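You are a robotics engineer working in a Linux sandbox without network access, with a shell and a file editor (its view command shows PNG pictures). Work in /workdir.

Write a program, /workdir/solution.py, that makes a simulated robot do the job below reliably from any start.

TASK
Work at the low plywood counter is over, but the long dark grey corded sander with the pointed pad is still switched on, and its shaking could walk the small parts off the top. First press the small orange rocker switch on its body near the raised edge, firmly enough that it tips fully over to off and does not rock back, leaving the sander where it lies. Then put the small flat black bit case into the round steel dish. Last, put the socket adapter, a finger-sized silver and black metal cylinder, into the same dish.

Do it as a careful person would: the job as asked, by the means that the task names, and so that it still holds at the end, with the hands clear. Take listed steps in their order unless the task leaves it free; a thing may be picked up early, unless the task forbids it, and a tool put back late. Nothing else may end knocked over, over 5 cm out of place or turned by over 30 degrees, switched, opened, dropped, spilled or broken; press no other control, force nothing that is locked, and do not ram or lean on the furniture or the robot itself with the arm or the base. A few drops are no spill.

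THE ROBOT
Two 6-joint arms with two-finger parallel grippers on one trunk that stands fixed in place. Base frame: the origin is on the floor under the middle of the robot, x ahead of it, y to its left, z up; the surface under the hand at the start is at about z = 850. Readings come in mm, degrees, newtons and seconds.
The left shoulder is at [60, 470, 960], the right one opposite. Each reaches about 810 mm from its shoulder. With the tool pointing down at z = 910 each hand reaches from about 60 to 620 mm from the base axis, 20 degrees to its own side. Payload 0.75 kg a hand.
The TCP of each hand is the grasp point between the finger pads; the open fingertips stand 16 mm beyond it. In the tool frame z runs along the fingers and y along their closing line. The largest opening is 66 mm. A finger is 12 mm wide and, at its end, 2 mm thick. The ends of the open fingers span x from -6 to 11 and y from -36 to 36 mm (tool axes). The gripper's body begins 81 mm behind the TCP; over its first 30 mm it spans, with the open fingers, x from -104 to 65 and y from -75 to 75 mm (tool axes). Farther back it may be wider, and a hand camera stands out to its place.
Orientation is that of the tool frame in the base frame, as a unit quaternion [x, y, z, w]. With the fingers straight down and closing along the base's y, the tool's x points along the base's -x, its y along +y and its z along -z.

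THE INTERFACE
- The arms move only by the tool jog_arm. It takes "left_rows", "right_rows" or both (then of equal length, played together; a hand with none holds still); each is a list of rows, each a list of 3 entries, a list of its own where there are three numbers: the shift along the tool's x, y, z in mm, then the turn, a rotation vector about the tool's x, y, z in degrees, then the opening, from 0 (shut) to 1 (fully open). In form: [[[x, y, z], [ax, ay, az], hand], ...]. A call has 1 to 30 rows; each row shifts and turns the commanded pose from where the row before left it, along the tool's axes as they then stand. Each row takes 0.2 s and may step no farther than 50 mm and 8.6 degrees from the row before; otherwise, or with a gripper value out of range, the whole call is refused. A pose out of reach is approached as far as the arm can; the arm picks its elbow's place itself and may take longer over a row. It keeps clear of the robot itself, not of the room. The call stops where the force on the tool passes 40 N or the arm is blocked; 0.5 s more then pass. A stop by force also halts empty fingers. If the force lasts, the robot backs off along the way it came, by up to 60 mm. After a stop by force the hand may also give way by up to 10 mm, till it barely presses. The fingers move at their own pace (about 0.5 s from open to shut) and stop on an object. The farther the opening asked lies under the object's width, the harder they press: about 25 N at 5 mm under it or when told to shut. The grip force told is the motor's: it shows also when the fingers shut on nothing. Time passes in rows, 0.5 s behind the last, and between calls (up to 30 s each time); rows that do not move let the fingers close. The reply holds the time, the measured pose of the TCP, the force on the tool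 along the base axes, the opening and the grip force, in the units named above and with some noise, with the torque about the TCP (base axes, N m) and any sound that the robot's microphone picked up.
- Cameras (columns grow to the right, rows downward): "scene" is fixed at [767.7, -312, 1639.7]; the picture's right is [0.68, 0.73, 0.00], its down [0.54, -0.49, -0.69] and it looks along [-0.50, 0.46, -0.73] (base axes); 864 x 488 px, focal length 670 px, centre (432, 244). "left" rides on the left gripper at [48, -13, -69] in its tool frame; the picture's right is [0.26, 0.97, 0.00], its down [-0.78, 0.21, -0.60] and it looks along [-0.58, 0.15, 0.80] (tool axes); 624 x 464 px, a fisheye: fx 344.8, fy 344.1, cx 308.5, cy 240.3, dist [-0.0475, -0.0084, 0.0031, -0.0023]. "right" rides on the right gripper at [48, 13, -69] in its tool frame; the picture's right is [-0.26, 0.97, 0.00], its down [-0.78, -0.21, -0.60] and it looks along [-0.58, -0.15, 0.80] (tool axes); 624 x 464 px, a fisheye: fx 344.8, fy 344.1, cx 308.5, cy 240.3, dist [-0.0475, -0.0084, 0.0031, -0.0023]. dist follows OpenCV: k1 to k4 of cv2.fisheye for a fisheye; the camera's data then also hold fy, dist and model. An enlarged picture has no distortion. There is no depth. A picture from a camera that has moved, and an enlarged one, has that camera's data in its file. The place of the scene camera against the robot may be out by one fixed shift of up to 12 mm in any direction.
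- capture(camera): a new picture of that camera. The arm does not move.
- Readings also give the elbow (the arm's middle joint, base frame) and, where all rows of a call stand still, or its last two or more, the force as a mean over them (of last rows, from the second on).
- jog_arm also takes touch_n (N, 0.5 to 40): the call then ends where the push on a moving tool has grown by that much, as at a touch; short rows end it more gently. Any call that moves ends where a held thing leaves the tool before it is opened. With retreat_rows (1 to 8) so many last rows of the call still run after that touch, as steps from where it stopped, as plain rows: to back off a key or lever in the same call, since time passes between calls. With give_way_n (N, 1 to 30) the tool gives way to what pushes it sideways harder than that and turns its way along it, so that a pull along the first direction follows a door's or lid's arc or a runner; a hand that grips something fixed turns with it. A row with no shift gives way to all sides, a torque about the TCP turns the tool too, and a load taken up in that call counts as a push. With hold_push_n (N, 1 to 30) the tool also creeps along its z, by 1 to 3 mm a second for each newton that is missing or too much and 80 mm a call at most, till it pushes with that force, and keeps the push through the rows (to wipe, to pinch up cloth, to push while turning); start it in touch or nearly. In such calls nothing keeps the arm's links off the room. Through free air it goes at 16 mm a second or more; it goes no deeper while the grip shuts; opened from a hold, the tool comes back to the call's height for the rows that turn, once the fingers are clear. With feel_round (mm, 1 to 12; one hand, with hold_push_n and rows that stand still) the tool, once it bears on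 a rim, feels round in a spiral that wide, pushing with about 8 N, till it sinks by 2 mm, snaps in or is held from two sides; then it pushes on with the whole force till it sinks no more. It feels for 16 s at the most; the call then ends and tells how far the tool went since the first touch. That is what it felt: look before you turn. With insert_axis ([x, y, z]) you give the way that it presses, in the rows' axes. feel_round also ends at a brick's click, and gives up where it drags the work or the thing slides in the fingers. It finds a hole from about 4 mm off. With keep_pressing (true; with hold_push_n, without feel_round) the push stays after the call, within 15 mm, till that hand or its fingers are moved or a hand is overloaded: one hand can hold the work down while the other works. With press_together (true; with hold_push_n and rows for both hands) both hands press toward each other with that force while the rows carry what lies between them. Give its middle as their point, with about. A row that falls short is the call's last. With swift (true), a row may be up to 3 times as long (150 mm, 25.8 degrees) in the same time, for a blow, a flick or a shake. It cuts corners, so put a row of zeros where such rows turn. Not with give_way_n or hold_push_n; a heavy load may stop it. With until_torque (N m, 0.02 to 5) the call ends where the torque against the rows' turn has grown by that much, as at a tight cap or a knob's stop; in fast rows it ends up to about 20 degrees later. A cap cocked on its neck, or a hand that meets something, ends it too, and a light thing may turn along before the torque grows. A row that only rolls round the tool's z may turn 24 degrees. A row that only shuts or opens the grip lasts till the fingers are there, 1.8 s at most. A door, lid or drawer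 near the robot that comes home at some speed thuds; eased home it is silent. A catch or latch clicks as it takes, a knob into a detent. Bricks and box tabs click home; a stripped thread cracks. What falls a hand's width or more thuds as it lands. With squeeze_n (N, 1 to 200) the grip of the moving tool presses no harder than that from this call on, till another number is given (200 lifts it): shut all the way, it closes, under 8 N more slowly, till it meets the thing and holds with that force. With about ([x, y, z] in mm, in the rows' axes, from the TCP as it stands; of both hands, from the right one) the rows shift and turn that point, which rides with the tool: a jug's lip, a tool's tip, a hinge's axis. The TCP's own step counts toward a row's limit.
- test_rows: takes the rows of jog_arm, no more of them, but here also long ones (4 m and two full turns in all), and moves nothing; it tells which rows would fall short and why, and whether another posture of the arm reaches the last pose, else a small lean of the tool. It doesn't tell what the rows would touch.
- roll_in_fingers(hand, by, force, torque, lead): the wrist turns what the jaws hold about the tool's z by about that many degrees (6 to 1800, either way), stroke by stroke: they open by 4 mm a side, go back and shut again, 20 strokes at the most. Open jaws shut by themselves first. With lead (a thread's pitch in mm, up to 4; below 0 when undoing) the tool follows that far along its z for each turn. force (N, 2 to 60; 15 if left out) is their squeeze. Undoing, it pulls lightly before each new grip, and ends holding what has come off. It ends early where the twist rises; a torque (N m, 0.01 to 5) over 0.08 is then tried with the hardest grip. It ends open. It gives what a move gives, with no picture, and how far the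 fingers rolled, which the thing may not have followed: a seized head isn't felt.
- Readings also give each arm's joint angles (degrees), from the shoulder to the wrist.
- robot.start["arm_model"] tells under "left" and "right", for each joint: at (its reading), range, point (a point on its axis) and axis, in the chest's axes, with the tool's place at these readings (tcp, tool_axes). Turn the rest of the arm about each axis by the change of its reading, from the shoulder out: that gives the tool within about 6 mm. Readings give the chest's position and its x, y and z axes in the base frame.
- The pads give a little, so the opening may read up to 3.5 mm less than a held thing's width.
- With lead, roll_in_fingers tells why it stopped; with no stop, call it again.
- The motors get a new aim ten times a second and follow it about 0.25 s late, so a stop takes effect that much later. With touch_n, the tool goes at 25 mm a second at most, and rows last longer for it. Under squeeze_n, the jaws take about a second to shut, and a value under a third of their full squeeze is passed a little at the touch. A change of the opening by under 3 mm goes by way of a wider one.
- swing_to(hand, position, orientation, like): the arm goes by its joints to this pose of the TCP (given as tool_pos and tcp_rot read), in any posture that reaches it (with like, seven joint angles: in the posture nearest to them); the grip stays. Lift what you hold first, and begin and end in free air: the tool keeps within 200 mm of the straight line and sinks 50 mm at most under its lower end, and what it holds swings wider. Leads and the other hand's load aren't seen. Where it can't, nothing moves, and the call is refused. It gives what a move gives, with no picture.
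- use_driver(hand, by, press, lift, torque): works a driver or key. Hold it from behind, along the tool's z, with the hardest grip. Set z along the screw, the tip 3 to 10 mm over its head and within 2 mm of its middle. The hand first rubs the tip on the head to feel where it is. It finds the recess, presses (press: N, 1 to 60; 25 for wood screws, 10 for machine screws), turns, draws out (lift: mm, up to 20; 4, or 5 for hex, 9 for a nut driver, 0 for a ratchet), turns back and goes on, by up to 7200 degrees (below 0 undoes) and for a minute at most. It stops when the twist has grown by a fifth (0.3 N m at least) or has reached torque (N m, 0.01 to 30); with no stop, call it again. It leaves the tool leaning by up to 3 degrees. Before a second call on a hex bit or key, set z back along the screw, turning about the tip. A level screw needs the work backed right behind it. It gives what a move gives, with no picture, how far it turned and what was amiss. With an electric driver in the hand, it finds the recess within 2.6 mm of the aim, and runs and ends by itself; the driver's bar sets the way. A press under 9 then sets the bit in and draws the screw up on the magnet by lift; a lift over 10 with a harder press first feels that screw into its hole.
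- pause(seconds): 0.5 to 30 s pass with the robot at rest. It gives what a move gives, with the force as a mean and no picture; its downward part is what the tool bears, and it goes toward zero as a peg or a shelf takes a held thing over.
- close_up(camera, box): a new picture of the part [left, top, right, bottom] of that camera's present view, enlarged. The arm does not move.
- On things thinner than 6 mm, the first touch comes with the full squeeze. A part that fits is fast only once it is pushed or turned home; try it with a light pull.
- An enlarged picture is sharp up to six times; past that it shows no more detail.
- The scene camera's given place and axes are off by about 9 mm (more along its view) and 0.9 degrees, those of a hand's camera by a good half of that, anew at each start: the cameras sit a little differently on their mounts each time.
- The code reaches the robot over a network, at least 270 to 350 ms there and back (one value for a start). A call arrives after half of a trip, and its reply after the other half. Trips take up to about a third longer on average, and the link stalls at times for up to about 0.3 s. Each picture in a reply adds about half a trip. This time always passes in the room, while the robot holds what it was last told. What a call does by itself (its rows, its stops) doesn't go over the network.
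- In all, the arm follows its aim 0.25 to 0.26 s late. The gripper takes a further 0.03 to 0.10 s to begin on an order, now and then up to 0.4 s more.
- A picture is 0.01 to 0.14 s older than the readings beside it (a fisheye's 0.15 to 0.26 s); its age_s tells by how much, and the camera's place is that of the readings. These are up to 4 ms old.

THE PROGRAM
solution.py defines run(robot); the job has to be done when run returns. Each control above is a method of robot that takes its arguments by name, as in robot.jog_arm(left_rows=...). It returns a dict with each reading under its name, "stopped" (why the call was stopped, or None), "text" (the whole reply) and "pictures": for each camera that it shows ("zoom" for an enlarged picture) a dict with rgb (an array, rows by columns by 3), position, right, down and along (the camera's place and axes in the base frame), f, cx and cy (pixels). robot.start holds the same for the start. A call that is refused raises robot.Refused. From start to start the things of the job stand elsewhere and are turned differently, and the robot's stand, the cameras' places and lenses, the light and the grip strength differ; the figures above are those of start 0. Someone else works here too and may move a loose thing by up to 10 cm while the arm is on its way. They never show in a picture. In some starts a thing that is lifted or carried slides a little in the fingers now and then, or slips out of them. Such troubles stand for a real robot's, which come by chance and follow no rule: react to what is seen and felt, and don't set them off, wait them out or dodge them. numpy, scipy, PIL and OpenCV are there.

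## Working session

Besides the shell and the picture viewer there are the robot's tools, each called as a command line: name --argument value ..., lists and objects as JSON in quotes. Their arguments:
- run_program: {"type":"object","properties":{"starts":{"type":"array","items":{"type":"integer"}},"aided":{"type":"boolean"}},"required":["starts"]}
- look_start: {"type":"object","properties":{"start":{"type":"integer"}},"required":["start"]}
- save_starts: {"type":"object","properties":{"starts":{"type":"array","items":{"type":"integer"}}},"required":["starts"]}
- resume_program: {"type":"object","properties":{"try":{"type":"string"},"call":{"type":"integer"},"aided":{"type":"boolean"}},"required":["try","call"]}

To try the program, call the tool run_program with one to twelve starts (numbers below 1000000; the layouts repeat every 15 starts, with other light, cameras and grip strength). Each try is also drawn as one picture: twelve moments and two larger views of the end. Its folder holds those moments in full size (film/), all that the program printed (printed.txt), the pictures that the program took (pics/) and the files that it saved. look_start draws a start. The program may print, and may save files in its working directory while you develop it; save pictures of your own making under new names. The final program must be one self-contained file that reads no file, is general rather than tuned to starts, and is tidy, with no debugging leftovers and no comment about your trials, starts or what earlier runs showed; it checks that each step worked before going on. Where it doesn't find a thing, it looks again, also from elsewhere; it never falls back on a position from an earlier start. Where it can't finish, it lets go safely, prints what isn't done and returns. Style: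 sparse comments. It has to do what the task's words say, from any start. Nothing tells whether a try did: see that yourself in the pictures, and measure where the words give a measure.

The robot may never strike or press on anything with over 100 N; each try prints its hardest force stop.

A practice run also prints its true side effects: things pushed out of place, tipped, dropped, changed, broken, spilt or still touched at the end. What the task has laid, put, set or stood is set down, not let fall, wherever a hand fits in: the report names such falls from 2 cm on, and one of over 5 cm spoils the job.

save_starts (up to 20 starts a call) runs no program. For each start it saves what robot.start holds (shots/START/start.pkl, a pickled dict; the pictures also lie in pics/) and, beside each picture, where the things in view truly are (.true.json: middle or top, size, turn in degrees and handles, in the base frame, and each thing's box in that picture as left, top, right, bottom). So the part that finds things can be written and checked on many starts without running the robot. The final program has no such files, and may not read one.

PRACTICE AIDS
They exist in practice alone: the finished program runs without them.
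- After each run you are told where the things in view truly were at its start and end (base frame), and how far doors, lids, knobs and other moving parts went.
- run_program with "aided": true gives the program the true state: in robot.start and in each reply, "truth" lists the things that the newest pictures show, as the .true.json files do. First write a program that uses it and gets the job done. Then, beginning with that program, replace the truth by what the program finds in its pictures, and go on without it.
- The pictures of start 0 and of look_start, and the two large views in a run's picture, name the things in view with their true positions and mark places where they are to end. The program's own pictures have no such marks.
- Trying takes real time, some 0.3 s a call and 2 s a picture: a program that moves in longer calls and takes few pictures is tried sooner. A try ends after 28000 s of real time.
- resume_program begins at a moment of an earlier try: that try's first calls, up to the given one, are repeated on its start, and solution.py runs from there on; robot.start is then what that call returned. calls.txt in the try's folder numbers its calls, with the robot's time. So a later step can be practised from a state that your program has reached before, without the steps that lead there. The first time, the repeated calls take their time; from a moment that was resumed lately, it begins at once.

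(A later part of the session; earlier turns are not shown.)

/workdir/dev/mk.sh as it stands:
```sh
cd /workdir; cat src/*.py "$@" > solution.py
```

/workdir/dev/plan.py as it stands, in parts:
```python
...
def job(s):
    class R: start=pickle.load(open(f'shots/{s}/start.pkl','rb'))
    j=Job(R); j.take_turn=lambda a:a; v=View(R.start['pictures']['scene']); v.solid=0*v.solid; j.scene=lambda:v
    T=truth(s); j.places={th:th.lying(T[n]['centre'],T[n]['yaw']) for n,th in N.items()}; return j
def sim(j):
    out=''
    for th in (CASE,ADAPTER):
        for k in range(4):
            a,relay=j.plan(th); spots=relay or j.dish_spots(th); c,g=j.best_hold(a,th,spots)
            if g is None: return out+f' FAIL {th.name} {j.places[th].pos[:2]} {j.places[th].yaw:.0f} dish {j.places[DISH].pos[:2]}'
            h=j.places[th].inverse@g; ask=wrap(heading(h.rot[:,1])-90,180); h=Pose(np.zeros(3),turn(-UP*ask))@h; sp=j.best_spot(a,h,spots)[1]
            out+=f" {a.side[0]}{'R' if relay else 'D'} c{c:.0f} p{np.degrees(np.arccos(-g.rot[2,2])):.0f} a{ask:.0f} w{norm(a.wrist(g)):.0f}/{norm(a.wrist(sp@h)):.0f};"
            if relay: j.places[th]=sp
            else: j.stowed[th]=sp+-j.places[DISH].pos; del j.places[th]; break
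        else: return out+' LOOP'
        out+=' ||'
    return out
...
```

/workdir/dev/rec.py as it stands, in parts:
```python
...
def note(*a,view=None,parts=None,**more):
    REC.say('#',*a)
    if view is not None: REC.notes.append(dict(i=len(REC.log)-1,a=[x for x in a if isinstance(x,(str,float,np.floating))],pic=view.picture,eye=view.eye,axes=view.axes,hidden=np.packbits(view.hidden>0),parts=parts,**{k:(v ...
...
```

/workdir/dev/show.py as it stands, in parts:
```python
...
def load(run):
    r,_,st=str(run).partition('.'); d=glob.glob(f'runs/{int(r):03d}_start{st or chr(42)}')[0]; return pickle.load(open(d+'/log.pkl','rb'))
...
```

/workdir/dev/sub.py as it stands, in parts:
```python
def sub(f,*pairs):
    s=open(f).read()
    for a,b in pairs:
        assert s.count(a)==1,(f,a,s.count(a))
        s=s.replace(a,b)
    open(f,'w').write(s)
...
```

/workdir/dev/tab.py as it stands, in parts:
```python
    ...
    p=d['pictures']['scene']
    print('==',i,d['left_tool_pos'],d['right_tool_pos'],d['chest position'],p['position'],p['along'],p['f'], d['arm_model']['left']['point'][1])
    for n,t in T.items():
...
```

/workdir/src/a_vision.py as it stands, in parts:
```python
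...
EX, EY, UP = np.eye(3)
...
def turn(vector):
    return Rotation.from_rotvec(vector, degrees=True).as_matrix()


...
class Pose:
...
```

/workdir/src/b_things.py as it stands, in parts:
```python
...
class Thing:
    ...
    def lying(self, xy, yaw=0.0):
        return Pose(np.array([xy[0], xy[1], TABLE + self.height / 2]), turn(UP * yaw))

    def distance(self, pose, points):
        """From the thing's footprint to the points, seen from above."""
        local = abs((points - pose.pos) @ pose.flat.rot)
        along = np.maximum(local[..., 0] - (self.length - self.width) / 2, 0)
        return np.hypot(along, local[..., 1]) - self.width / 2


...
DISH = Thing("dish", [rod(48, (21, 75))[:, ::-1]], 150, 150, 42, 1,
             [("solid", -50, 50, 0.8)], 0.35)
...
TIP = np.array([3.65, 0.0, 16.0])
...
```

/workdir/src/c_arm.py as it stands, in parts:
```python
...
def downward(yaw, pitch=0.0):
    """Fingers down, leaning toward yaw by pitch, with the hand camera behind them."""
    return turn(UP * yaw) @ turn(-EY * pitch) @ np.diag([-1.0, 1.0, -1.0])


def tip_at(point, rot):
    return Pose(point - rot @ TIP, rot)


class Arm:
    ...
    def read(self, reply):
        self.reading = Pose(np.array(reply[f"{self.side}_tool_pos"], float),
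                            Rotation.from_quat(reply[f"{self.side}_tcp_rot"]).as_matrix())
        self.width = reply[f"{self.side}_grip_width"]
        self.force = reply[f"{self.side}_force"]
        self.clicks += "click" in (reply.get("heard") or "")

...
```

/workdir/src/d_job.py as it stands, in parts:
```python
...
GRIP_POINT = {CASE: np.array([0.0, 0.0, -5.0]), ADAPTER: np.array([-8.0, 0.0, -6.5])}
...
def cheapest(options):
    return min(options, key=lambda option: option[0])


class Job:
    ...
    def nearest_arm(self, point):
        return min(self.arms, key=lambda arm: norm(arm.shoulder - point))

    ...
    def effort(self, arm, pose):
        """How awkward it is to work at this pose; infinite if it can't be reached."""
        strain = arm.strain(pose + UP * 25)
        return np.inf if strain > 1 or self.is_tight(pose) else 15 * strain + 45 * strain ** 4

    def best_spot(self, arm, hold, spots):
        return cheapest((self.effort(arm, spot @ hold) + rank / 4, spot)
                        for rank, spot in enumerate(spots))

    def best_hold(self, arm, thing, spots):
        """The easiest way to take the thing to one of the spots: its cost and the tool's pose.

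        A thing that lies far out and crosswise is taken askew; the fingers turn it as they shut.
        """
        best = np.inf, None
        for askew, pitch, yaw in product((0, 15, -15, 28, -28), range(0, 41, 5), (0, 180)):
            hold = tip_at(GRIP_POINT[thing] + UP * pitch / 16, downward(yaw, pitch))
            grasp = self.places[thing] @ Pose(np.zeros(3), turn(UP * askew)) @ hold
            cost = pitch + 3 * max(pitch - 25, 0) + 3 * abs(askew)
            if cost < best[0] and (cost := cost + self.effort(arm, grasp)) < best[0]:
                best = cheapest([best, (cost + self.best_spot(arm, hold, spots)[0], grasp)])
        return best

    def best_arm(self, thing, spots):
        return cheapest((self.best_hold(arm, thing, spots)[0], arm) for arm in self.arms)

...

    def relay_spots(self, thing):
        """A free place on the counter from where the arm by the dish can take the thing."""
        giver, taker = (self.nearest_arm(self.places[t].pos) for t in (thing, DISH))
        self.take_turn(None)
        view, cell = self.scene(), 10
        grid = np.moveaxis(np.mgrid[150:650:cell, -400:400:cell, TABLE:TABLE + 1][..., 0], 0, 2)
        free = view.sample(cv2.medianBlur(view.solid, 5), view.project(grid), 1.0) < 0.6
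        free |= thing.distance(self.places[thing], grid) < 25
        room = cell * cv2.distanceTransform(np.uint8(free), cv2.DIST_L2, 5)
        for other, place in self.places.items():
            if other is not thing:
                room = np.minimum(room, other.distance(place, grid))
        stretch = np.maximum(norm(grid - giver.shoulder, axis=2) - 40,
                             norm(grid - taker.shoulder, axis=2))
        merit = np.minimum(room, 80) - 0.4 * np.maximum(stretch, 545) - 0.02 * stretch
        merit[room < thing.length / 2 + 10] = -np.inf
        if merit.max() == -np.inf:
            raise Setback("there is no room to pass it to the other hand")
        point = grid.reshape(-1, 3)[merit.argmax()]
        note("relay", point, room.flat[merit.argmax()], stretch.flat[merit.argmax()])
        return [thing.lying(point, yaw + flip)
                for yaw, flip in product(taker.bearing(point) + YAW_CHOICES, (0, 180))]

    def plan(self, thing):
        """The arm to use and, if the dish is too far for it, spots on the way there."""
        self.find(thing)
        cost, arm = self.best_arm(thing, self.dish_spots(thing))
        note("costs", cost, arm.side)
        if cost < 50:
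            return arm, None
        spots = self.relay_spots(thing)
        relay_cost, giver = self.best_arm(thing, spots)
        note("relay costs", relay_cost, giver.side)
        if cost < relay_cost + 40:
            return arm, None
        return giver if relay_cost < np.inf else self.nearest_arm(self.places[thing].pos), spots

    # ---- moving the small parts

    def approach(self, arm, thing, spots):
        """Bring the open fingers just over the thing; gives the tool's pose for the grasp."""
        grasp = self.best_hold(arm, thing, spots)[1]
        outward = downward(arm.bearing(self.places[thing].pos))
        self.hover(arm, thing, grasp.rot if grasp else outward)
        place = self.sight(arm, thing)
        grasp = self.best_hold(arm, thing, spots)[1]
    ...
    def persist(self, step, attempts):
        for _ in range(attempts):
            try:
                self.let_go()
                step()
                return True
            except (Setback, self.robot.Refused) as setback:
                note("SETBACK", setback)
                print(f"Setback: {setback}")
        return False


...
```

```bash
cd /workdir && cat > dev/moves.py <<'E'
import glob,sys,pickle,numpy as np
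for d in sorted(glob.glob('runs/*/log.pkl')):
    if int(d[5:8])<int(sys.argv[1]): continue
    log=pickle.load(open(d,'rb'))[0]; last={}; held=set()
    for i,(n,k,o) in enumerate(log):
        for side in('left','right'):
            w=o.get(side+'_grip_width',66)
            if 30<w<42: held.add('bit case')
            if 14<w<24: held.add('socket adapter')
        for t in o.get('truth') or []:
            k=t['name']
            if 'centre' not in t: continue
            p=np.array(t['centre'])
            if k in last and np.linalg.norm(p-last[k][0])>20 and k not in held and abs(p[2]-last[k][0][2])<3: print(d[5:-8],i,k,last[k][0][:2],last[k][1],'->',p[:2],t.get('yaw'),round(np.linalg.norm(p-last[k][0])))
            last[k]=p,t.get('yaw')
E
python3 dev/moves.py 7
```

```text
007_start0 63 socket adapter [214. -97.] -98.0 -> [ 248. -134.] -79.0 50
007_start0 64 socket adapter [ 248. -134.] -79.0 -> [ 263. -156.] -74.0 27
009_start7 27 bit case [ 528. -136.] 175.0 -> [ 514. -185.] 178.0 51
011_start1 49 steel parts dish [275. 150.] 172.0 -> [367.  67.] 147.0 124
011_start4 31 battery pack [ 780. -370.] -90.0 -> [ 910. -370.] -90.0 130
011_start4 32 battery pack [ 910. -370.] -90.0 -> [ 780. -370.] -90.0 130
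011_start4 32 battery pack [ 780. -370.] -90.0 -> [ 910. -370.] -90.0 130
011_start4 33 battery pack [ 910. -370.] -90.0 -> [ 780. -370.] -90.0 130
011_start4 33 battery pack [ 780. -370.] -90.0 -> [ 910. -370.] -90.0 130
011_start4 34 battery pack [ 910. -370.] -90.0 -> [ 780. -370.] -90.0 130
011_start4 34 battery pack [ 780. -370.] -90.0 -> [ 910. -370.] -90.0 130
011_start4 35 battery pack [ 910. -370.] -90.0 -> [ 780. -370.] -90.0 130
011_start4 35 battery pack [ 780. -370.] -90.0 -> [ 910. -370.] -90.0 130
011_start4 36 battery pack [ 910. -370.] -90.0 -> [ 780. -370.] -90.0 130
011_start4 36 battery pack [ 780. -370.] -90.0 -> [ 910. -370.] -90.0 130
011_start4 37 battery pack [ 910. -370.] -90.0 -> [ 780. -370.] -90.0 130
011_start4 37 battery pack [ 780. -370.] -90.0 -> [ 910. -370.] -90.0 130
011_start4 38 battery pack [ 910. -370.] -90.0 -> [ 780. -370.] -90.0 130
011_start4 38 battery pack [ 780. -370.] -90.0 -> [ 910. -370.] -90.0 130
011_start4 39 battery pack [ 910. -370.] -90.0 -> [ 780. -370.] -90.0 130
011_start4 39 battery pack [ 780. -370.] -90.0 -> [ 910. -370.] -90.0 130
011_start4 40 battery pack [ 910. -370.] -90.0 -> [ 780. -370.] -90.0 130
011_start4 40 battery pack [ 780. -370.] -90.0 -> [ 910. -370.] -90.0 130
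011_start4 41 battery pack [ 910. -370.] -90.0 -> [ 780. -370.] -90.0 130
011_start4 41 battery pack [ 780. -370.] -90.0 -> [ 910. -370.] -90.0 130
011_start4 42 battery pack [ 910. -370.] -90.0 -> [ 780. -370.] -90.0 130
011_start5 29 steel parts dish [276.  43.] -56.0 -> [334.  -5.] -56.0 75
012_start1 26 bit case [ 438. -104.] 165.0 -> [432. -66.] 159.0 38
012_start14 30 bit case [ 400. -208.] 135.0 -> [ 362. -247.] 131.0 54
013_start1 28 bit case [ 438. -104.] 165.0 -> [472. -58.] 175.0 57
013_start1 29 bit case [472. -58.] 175.0 -> [485. -39.] 177.0 23
013_start16 64 socket adapter [285. -63.] -90.0 -> [ 244. -107.] -113.0 60
013_start23 28 bit case [526. -60.] -96.0 -> [448. -48.] -91.0 79
```

```bash
cd /workdir && cp -r src dev/src_run013 && cat dev/sub.py && python3 - <<'E'
import sys; sys.path.insert(0,'dev')
from sub import *
f='src/d_job.py'
s=open(f).read()
a=s.index('    def best_hold('); b=s.index('    def best_arm(')
s=s[:a]+'''    def best_hold(self, arm, thing, spots=()):
        """The easiest way to take the thing to one of the spots: its cost and the tool's pose.

        A thing that lies far out is taken askew, so that the fingers turn it as they shut, or,
        unless it goes straight into the dish, by its nearer end.
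        """
        into_dish = spots and DISH.distance(self.places[DISH], spots[0].pos) < 0
        best = np.inf, None
        for short, askew, pitch, yaw in product((0,) if into_dish else (0, thing.length / 4),
                                                (0, 15, -15, 28, -28), range(0, 46, 5), (0, 180)):
            point = GRIP_POINT[thing] + turn(UP * yaw) @ [-short, 0, pitch / 16]
            hold = tip_at(point, downward(yaw, pitch))
            grasp = self.places[thing] @ tip_at(point, downward(yaw + askew, pitch))
            cost = pitch + 3 * (max(pitch - 25, 0) + abs(askew) + short)
            if cost < best[0] and (cost := cost + self.effort(arm, grasp)) < best[0]:
                cost += self.best_spot(arm, hold, spots)[0] if spots else 0
                best = cheapest([best, (cost, grasp)])
        return best

'''+s[b:]
s=s.replace("def best_arm(self, thing, spots):","def best_arm(self, thing, spots=()):")
s=s.replace('''    def relay_spots(self, thing):
        """A free place on the counter from where the arm by the dish can take the thing."""
        giver, taker = (self.nearest_arm(self.places[t].pos) for t in (thing, DISH))
''','''    def relay_spots(self, giver, thing):
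        """A free place on the counter from where the arm by the dish can take the thing."""
        taker = self.nearest_arm(self.places[DISH].pos)
''')
a=s.index('        spots = self.relay_spots(thing)'); b=s.index('    # ---- moving the small')
s=s[:a]+'''        hold_cost, giver = self.best_arm(thing)
        if hold_cost == np.inf:     # a close look may still show a way
            giver = self.nearest_arm(self.places[thing].pos)
        spots = self.relay_spots(giver, thing)
        note("relay costs", hold_cost, self.best_hold(giver, thing, spots)[0], giver.side)
        if cost < self.best_hold(giver, thing, spots)[0] + 40:
            return arm, None
        return giver, spots

'''+s[b:]
open(f,'w').write(s)
f='dev/plan.py'
s=open(f).read()
s=s.replace("h=Pose(np.zeros(3),turn(-UP*ask))@h;","tp=h.pos+h.rot@TIP; h=tip_at(tp,turn(-UP*ask)@h.rot);").replace("a{ask:.0f} w","a{ask:.0f} x{tp[0]:.0f} w")
open(f,'w').write(s)
E
sh dev/mk.sh dev/rec.py; time python3 dev/plan.py 45 2>&1 | grep -v Warn
```

```text
def sub(f,*pairs):
    s=open(f).read()
    for a,b in pairs:
        assert s.count(a)==1,(f,a,s.count(a))
        s=s.replace(a,b)
    open(f,'w').write(s)
def between(f,a,b,new):
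    s=open(f).read(); i=s.index(a); j=s.index(b,i); open(f,'w').write(s[:i]+new+s[j:])
  out+=f" {a.side[0]}{'R' if relay else 'D'} c{c:.0f} p{np.degrees(np.arccos(-g.rot[2,2])):.0f} a{ask:.0f} x{tp[0]:.0f} w{norm(a.wrist(g)):.0f}/{norm(a.wrist(sp@h)):.0f};"
0  lD c28 p25 a0 x0 w556/406; || lD c15 p15 a0 x-8 w543/458; ||
1  rR c0 p0 a0 x-0 w539/513; lD c0 p0 a0 x0 w475/396; || lD c12 p10 a0 x-8 w551/407; ||
2  lD c53 p25 a0 x-0 w580/382; || lD c22 p20 a0 x-8 w551/428; ||
3  rR c0 p0 a0 x-0 w486/513; lD c0 p0 a0 x0 w475/444; || rD c42 p25 a0 x-8 w278/574; ||
4  rD c28 p25 a0 x-0 w534/555; || rD c32 p25 a0 x-8 w378/564; ||
5  rD c9 p5 a0 x-0 w550/550; || rD c16 p15 a0 x-8 w219/549; ||
6  lD c15 p15 a0 x0 w543/282; || lD c0 p0 a0 x-8 w423/332; ||
7  rR c15 p15 a0 x-0 w546/462; lD c0 p0 a0 x0 w475/412; || lD c8 p0 a0 x-8 w564/456; ||
8  rD c34 p25 a0 x-0 w567/505; || rD c13 p10 a0 x-8 w370/554; ||
9  rD c24 p20 a0 x0 w498/558; || rD c26 p25 a0 x-8 w300/548; ||
10  rD c191 p45 a-15 x0 w586/553; || lD c20 p15 a0 x-8 w559/397; ||
11  rD c1 p0 a0 x0 w477/542; || rD c16 p10 a0 x-8 w381/562; ||
12  rD c25 p25 a0 x-0 w380/547; || rD c25 p20 a0 x-8 w301/559; ||
13  rR c0 p0 a0 x-0 w474/513; lD c0 p0 a0 x0 w475/391; || rR c0 p0 a0 x-8 w412/521; lD c0 p0 a0 x-8 w468/422; ||
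14  rD c44 p25 a0 x0 w437/573; || rD c34 p25 a0 x-8 w461/566; ||
2 bit case  FAIL bit case [606.1 119.9] 173 dish [337. 171.]
2 bit case  FAIL bit case [603.5  66.7] -168 dish [337. 171.]
2 bit case  FAIL bit case [602.7 103.4] 177 dish [337. 171.]
6 bit case  FAIL bit case [533.9  48.7] 124 dish [300. 329.]
4 544
real	1m36.688s
user	1m36.650s
sys	0m0.166s
```

```bash
cd /workdir && python3 - <<'E'
import sys; sys.path.insert(0,'dev')
from sub import *
sub('src/d_job.py',('''        best = np.inf, None
        for short, askew, pitch, yaw in product((0,) if into_dish else (0, thing.length / 4),
                                                (0, 15, -15, 28, -28), range(0, 46, 5), (0, 180)):
''','''        shorts, steepest = ((0,), 40) if into_dish else ((0, thing.length / 4), 45)
        best = np.inf, None
        for short, askew, pitch, yaw in product(shorts, (0, 15, -15, 28, -28),
                                                range(0, steepest + 1, 5), (0, 180)):
'''))
E
sed -i 's/steepest/most_pitch/g' src/d_job.py
sh dev/mk.sh dev/rec.py; cat > dev/plan2.py <<'E'
from plan import *
import warnings; warnings.simplefilter('ignore')
rng=np.random.default_rng(1)
for s in map(int,sys.argv[2:]):
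    j=job(s); P=dict(j.places)
    for k in range(int(sys.argv[1])):
        j.places={t:t.lying(p.pos+rng.normal(0,5,3),p.yaw+rng.normal(0,2)) for t,p in P.items()}; j.stowed={}
        for a in j.arms: a.tilt=rng.normal(0,[2.5,3,1])
        try: r=sim(j)
        except Setback as e: r='FAIL '+str(e)
        print(s,r[:125])
E
python3 dev/plan2.py 24 10
```

```text
10  rD c209 p40 a-28 x-0 w580/572; || lD c22 p15 a0 x-8 w559/400; ||
10  rD c230 p40 a-28 x0 w587/566; || lD c18 p15 a0 x-8 w554/398; ||
10  rD c197 p40 a-28 x0 w575/574; || lD c19 p15 a0 x-8 w560/397; ||
10  rD c217 p40 a-28 x-0 w577/569; || lD c26 p20 a0 x-8 w550/397; ||
10  rD c165 p40 a-15 x0 w597/567; || lD c16 p10 a0 x-8 w565/405; ||
10  rD c197 p40 a-28 x0 w571/569; || lD c14 p10 a0 x-8 w561/405; ||
10  rD c232 p40 a-28 x-0 w577/563; || lD c27 p20 a0 x-8 w552/392; ||
10  rR c208 p45 a-28 x0 w564/367; lD c0 p0 a0 x0 w475/379; || lD c20 p15 a0 x-8 w561/389; ||
10  rD c182 p40 a-28 x-0 w576/570; || lD c33 p25 a0 x-8 w538/386; ||
10  rD c207 p40 a-28 x0 w577/568; || lD c27 p20 a0 x-8 w550/385; ||
10  rD c187 p40 a-28 x0 w571/565; || lD c21 p15 a0 x-8 w568/396; ||
10  rR c207 p45 a-28 x0 w560/367; lD c0 p0 a0 x0 w475/378; || lD c23 p20 a0 x-8 w551/382; ||
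10  rD c219 p40 a-28 x-0 w576/566; || lD c23 p20 a0 x-8 w551/397; ||
10  rD c182 p40 a-28 x-0 w580/572; || lD c25 p20 a0 x-8 w552/384; ||
10  rD c201 p40 a-28 x-0 w575/564; || lD c26 p20 a0 x-8 w550/390; ||
10  rD c192 p40 a-28 x0 w571/569; || lD c24 p20 a0 x-8 w550/394; ||
10  rD c220 p40 a-28 x-0 w582/565; || lD c13 p10 a0 x-8 w563/411; ||
10  rD c215 p40 a-28 x0 w579/570; || lD c13 p10 a0 x-8 w563/400; ||
10  rD c176 p40 a-15 x0 w593/563; || lD c26 p20 a0 x-8 w556/386; ||
10  rR c209 p45 a-28 x0 w567/367; lD c0 p0 a0 x0 w475/382; || lD c25 p20 a0 x-8 w553/388; ||
10  rD c183 p40 a-28 x-0 w586/572; || lD c12 p10 a0 x-8 w571/407; ||
10  rD c161 p40 a-15 x0 w590/567; || lD c22 p15 a0 x-8 w557/398; ||
10  rD c245 p40 a-28 x-0 w581/564; || lD c15 p10 a0 x-8 w580/407; ||
10  rD c187 p40 a-28 x-0 w574/563; || lD c15 p10 a0 x-8 w576/401; ||
```

```bash
cd /workdir && python3 - <<'E'
import sys,pickle,textwrap; sys.path.insert(0,'dev')
from sub import *
sub('src/d_job.py',("except (Setback, self.robot.Refused) as setback:","except (Setback, self.robot.Refused, ValueError, cv2.error) as setback:"))
s=open('src/d_job.py').read()
src=textwrap.dedent(s[s.index('    def best_hold('):s.index('    def best_arm(')]).replace('(0, thing.length / 4)','(thing.length / 4,)').replace('def best_hold','def _short_hold')
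keys=[pickle.load(open(f'shots/{k}/start.pkl','rb'))['left_tool_pos'] for k in (55,32,34)]
open('dev/force.py','w').write(src+f'''
_best_hold=Job.best_hold
def best_hold(self,arm,thing,spots=()):
    forced=any(norm(np.array(k)-self.robot.start['left_tool_pos'])<1 for k in {[list(map(float,k)) for k in keys]}) and thing not in LAID
    if not forced: return _best_hold(self,arm,thing,spots)
    if spots and DISH.distance(self.places[DISH], spots[0].pos) < 0: return np.inf,None
    return _short_hold(self,arm,thing,spots)
Job.best_hold=best_hold
LAID=[]; _lay=Job.lay_on_counter
def lay(self,arm,spots): t=arm.load; _lay(self,arm,spots); LAID.append(t)
Job.lay_on_counter=lay
''')
E
sh dev/mk.sh dev/rec.py dev/force.py; python3 -m py_compile solution.py; tail -14 solution.py
```

```text
            best = cheapest([best, (cost, grasp)])
    return best


_best_hold=Job.best_hold
def best_hold(self,arm,thing,spots=()):
    forced=any(norm(np.array(k)-self.robot.start['left_tool_pos'])<1 for k in [[408.5, 370.5, 1088.1], [378.2, 285.8, 1087.5], [297.8, 747.4, 1074.1]]) and thing not in LAID
    if not forced: return _best_hold(self,arm,thing,spots)
    if spots and DISH.distance(self.places[DISH], spots[0].pos) < 0: return np.inf,None
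    return _short_hold(self,arm,thing,spots)
Job.best_hold=best_hold
LAID=[]; _lay=Job.lay_on_counter
def lay(self,arm,spots): t=arm.load; _lay(self,arm,spots); LAID.append(t)
Job.lay_on_counter=lay
```

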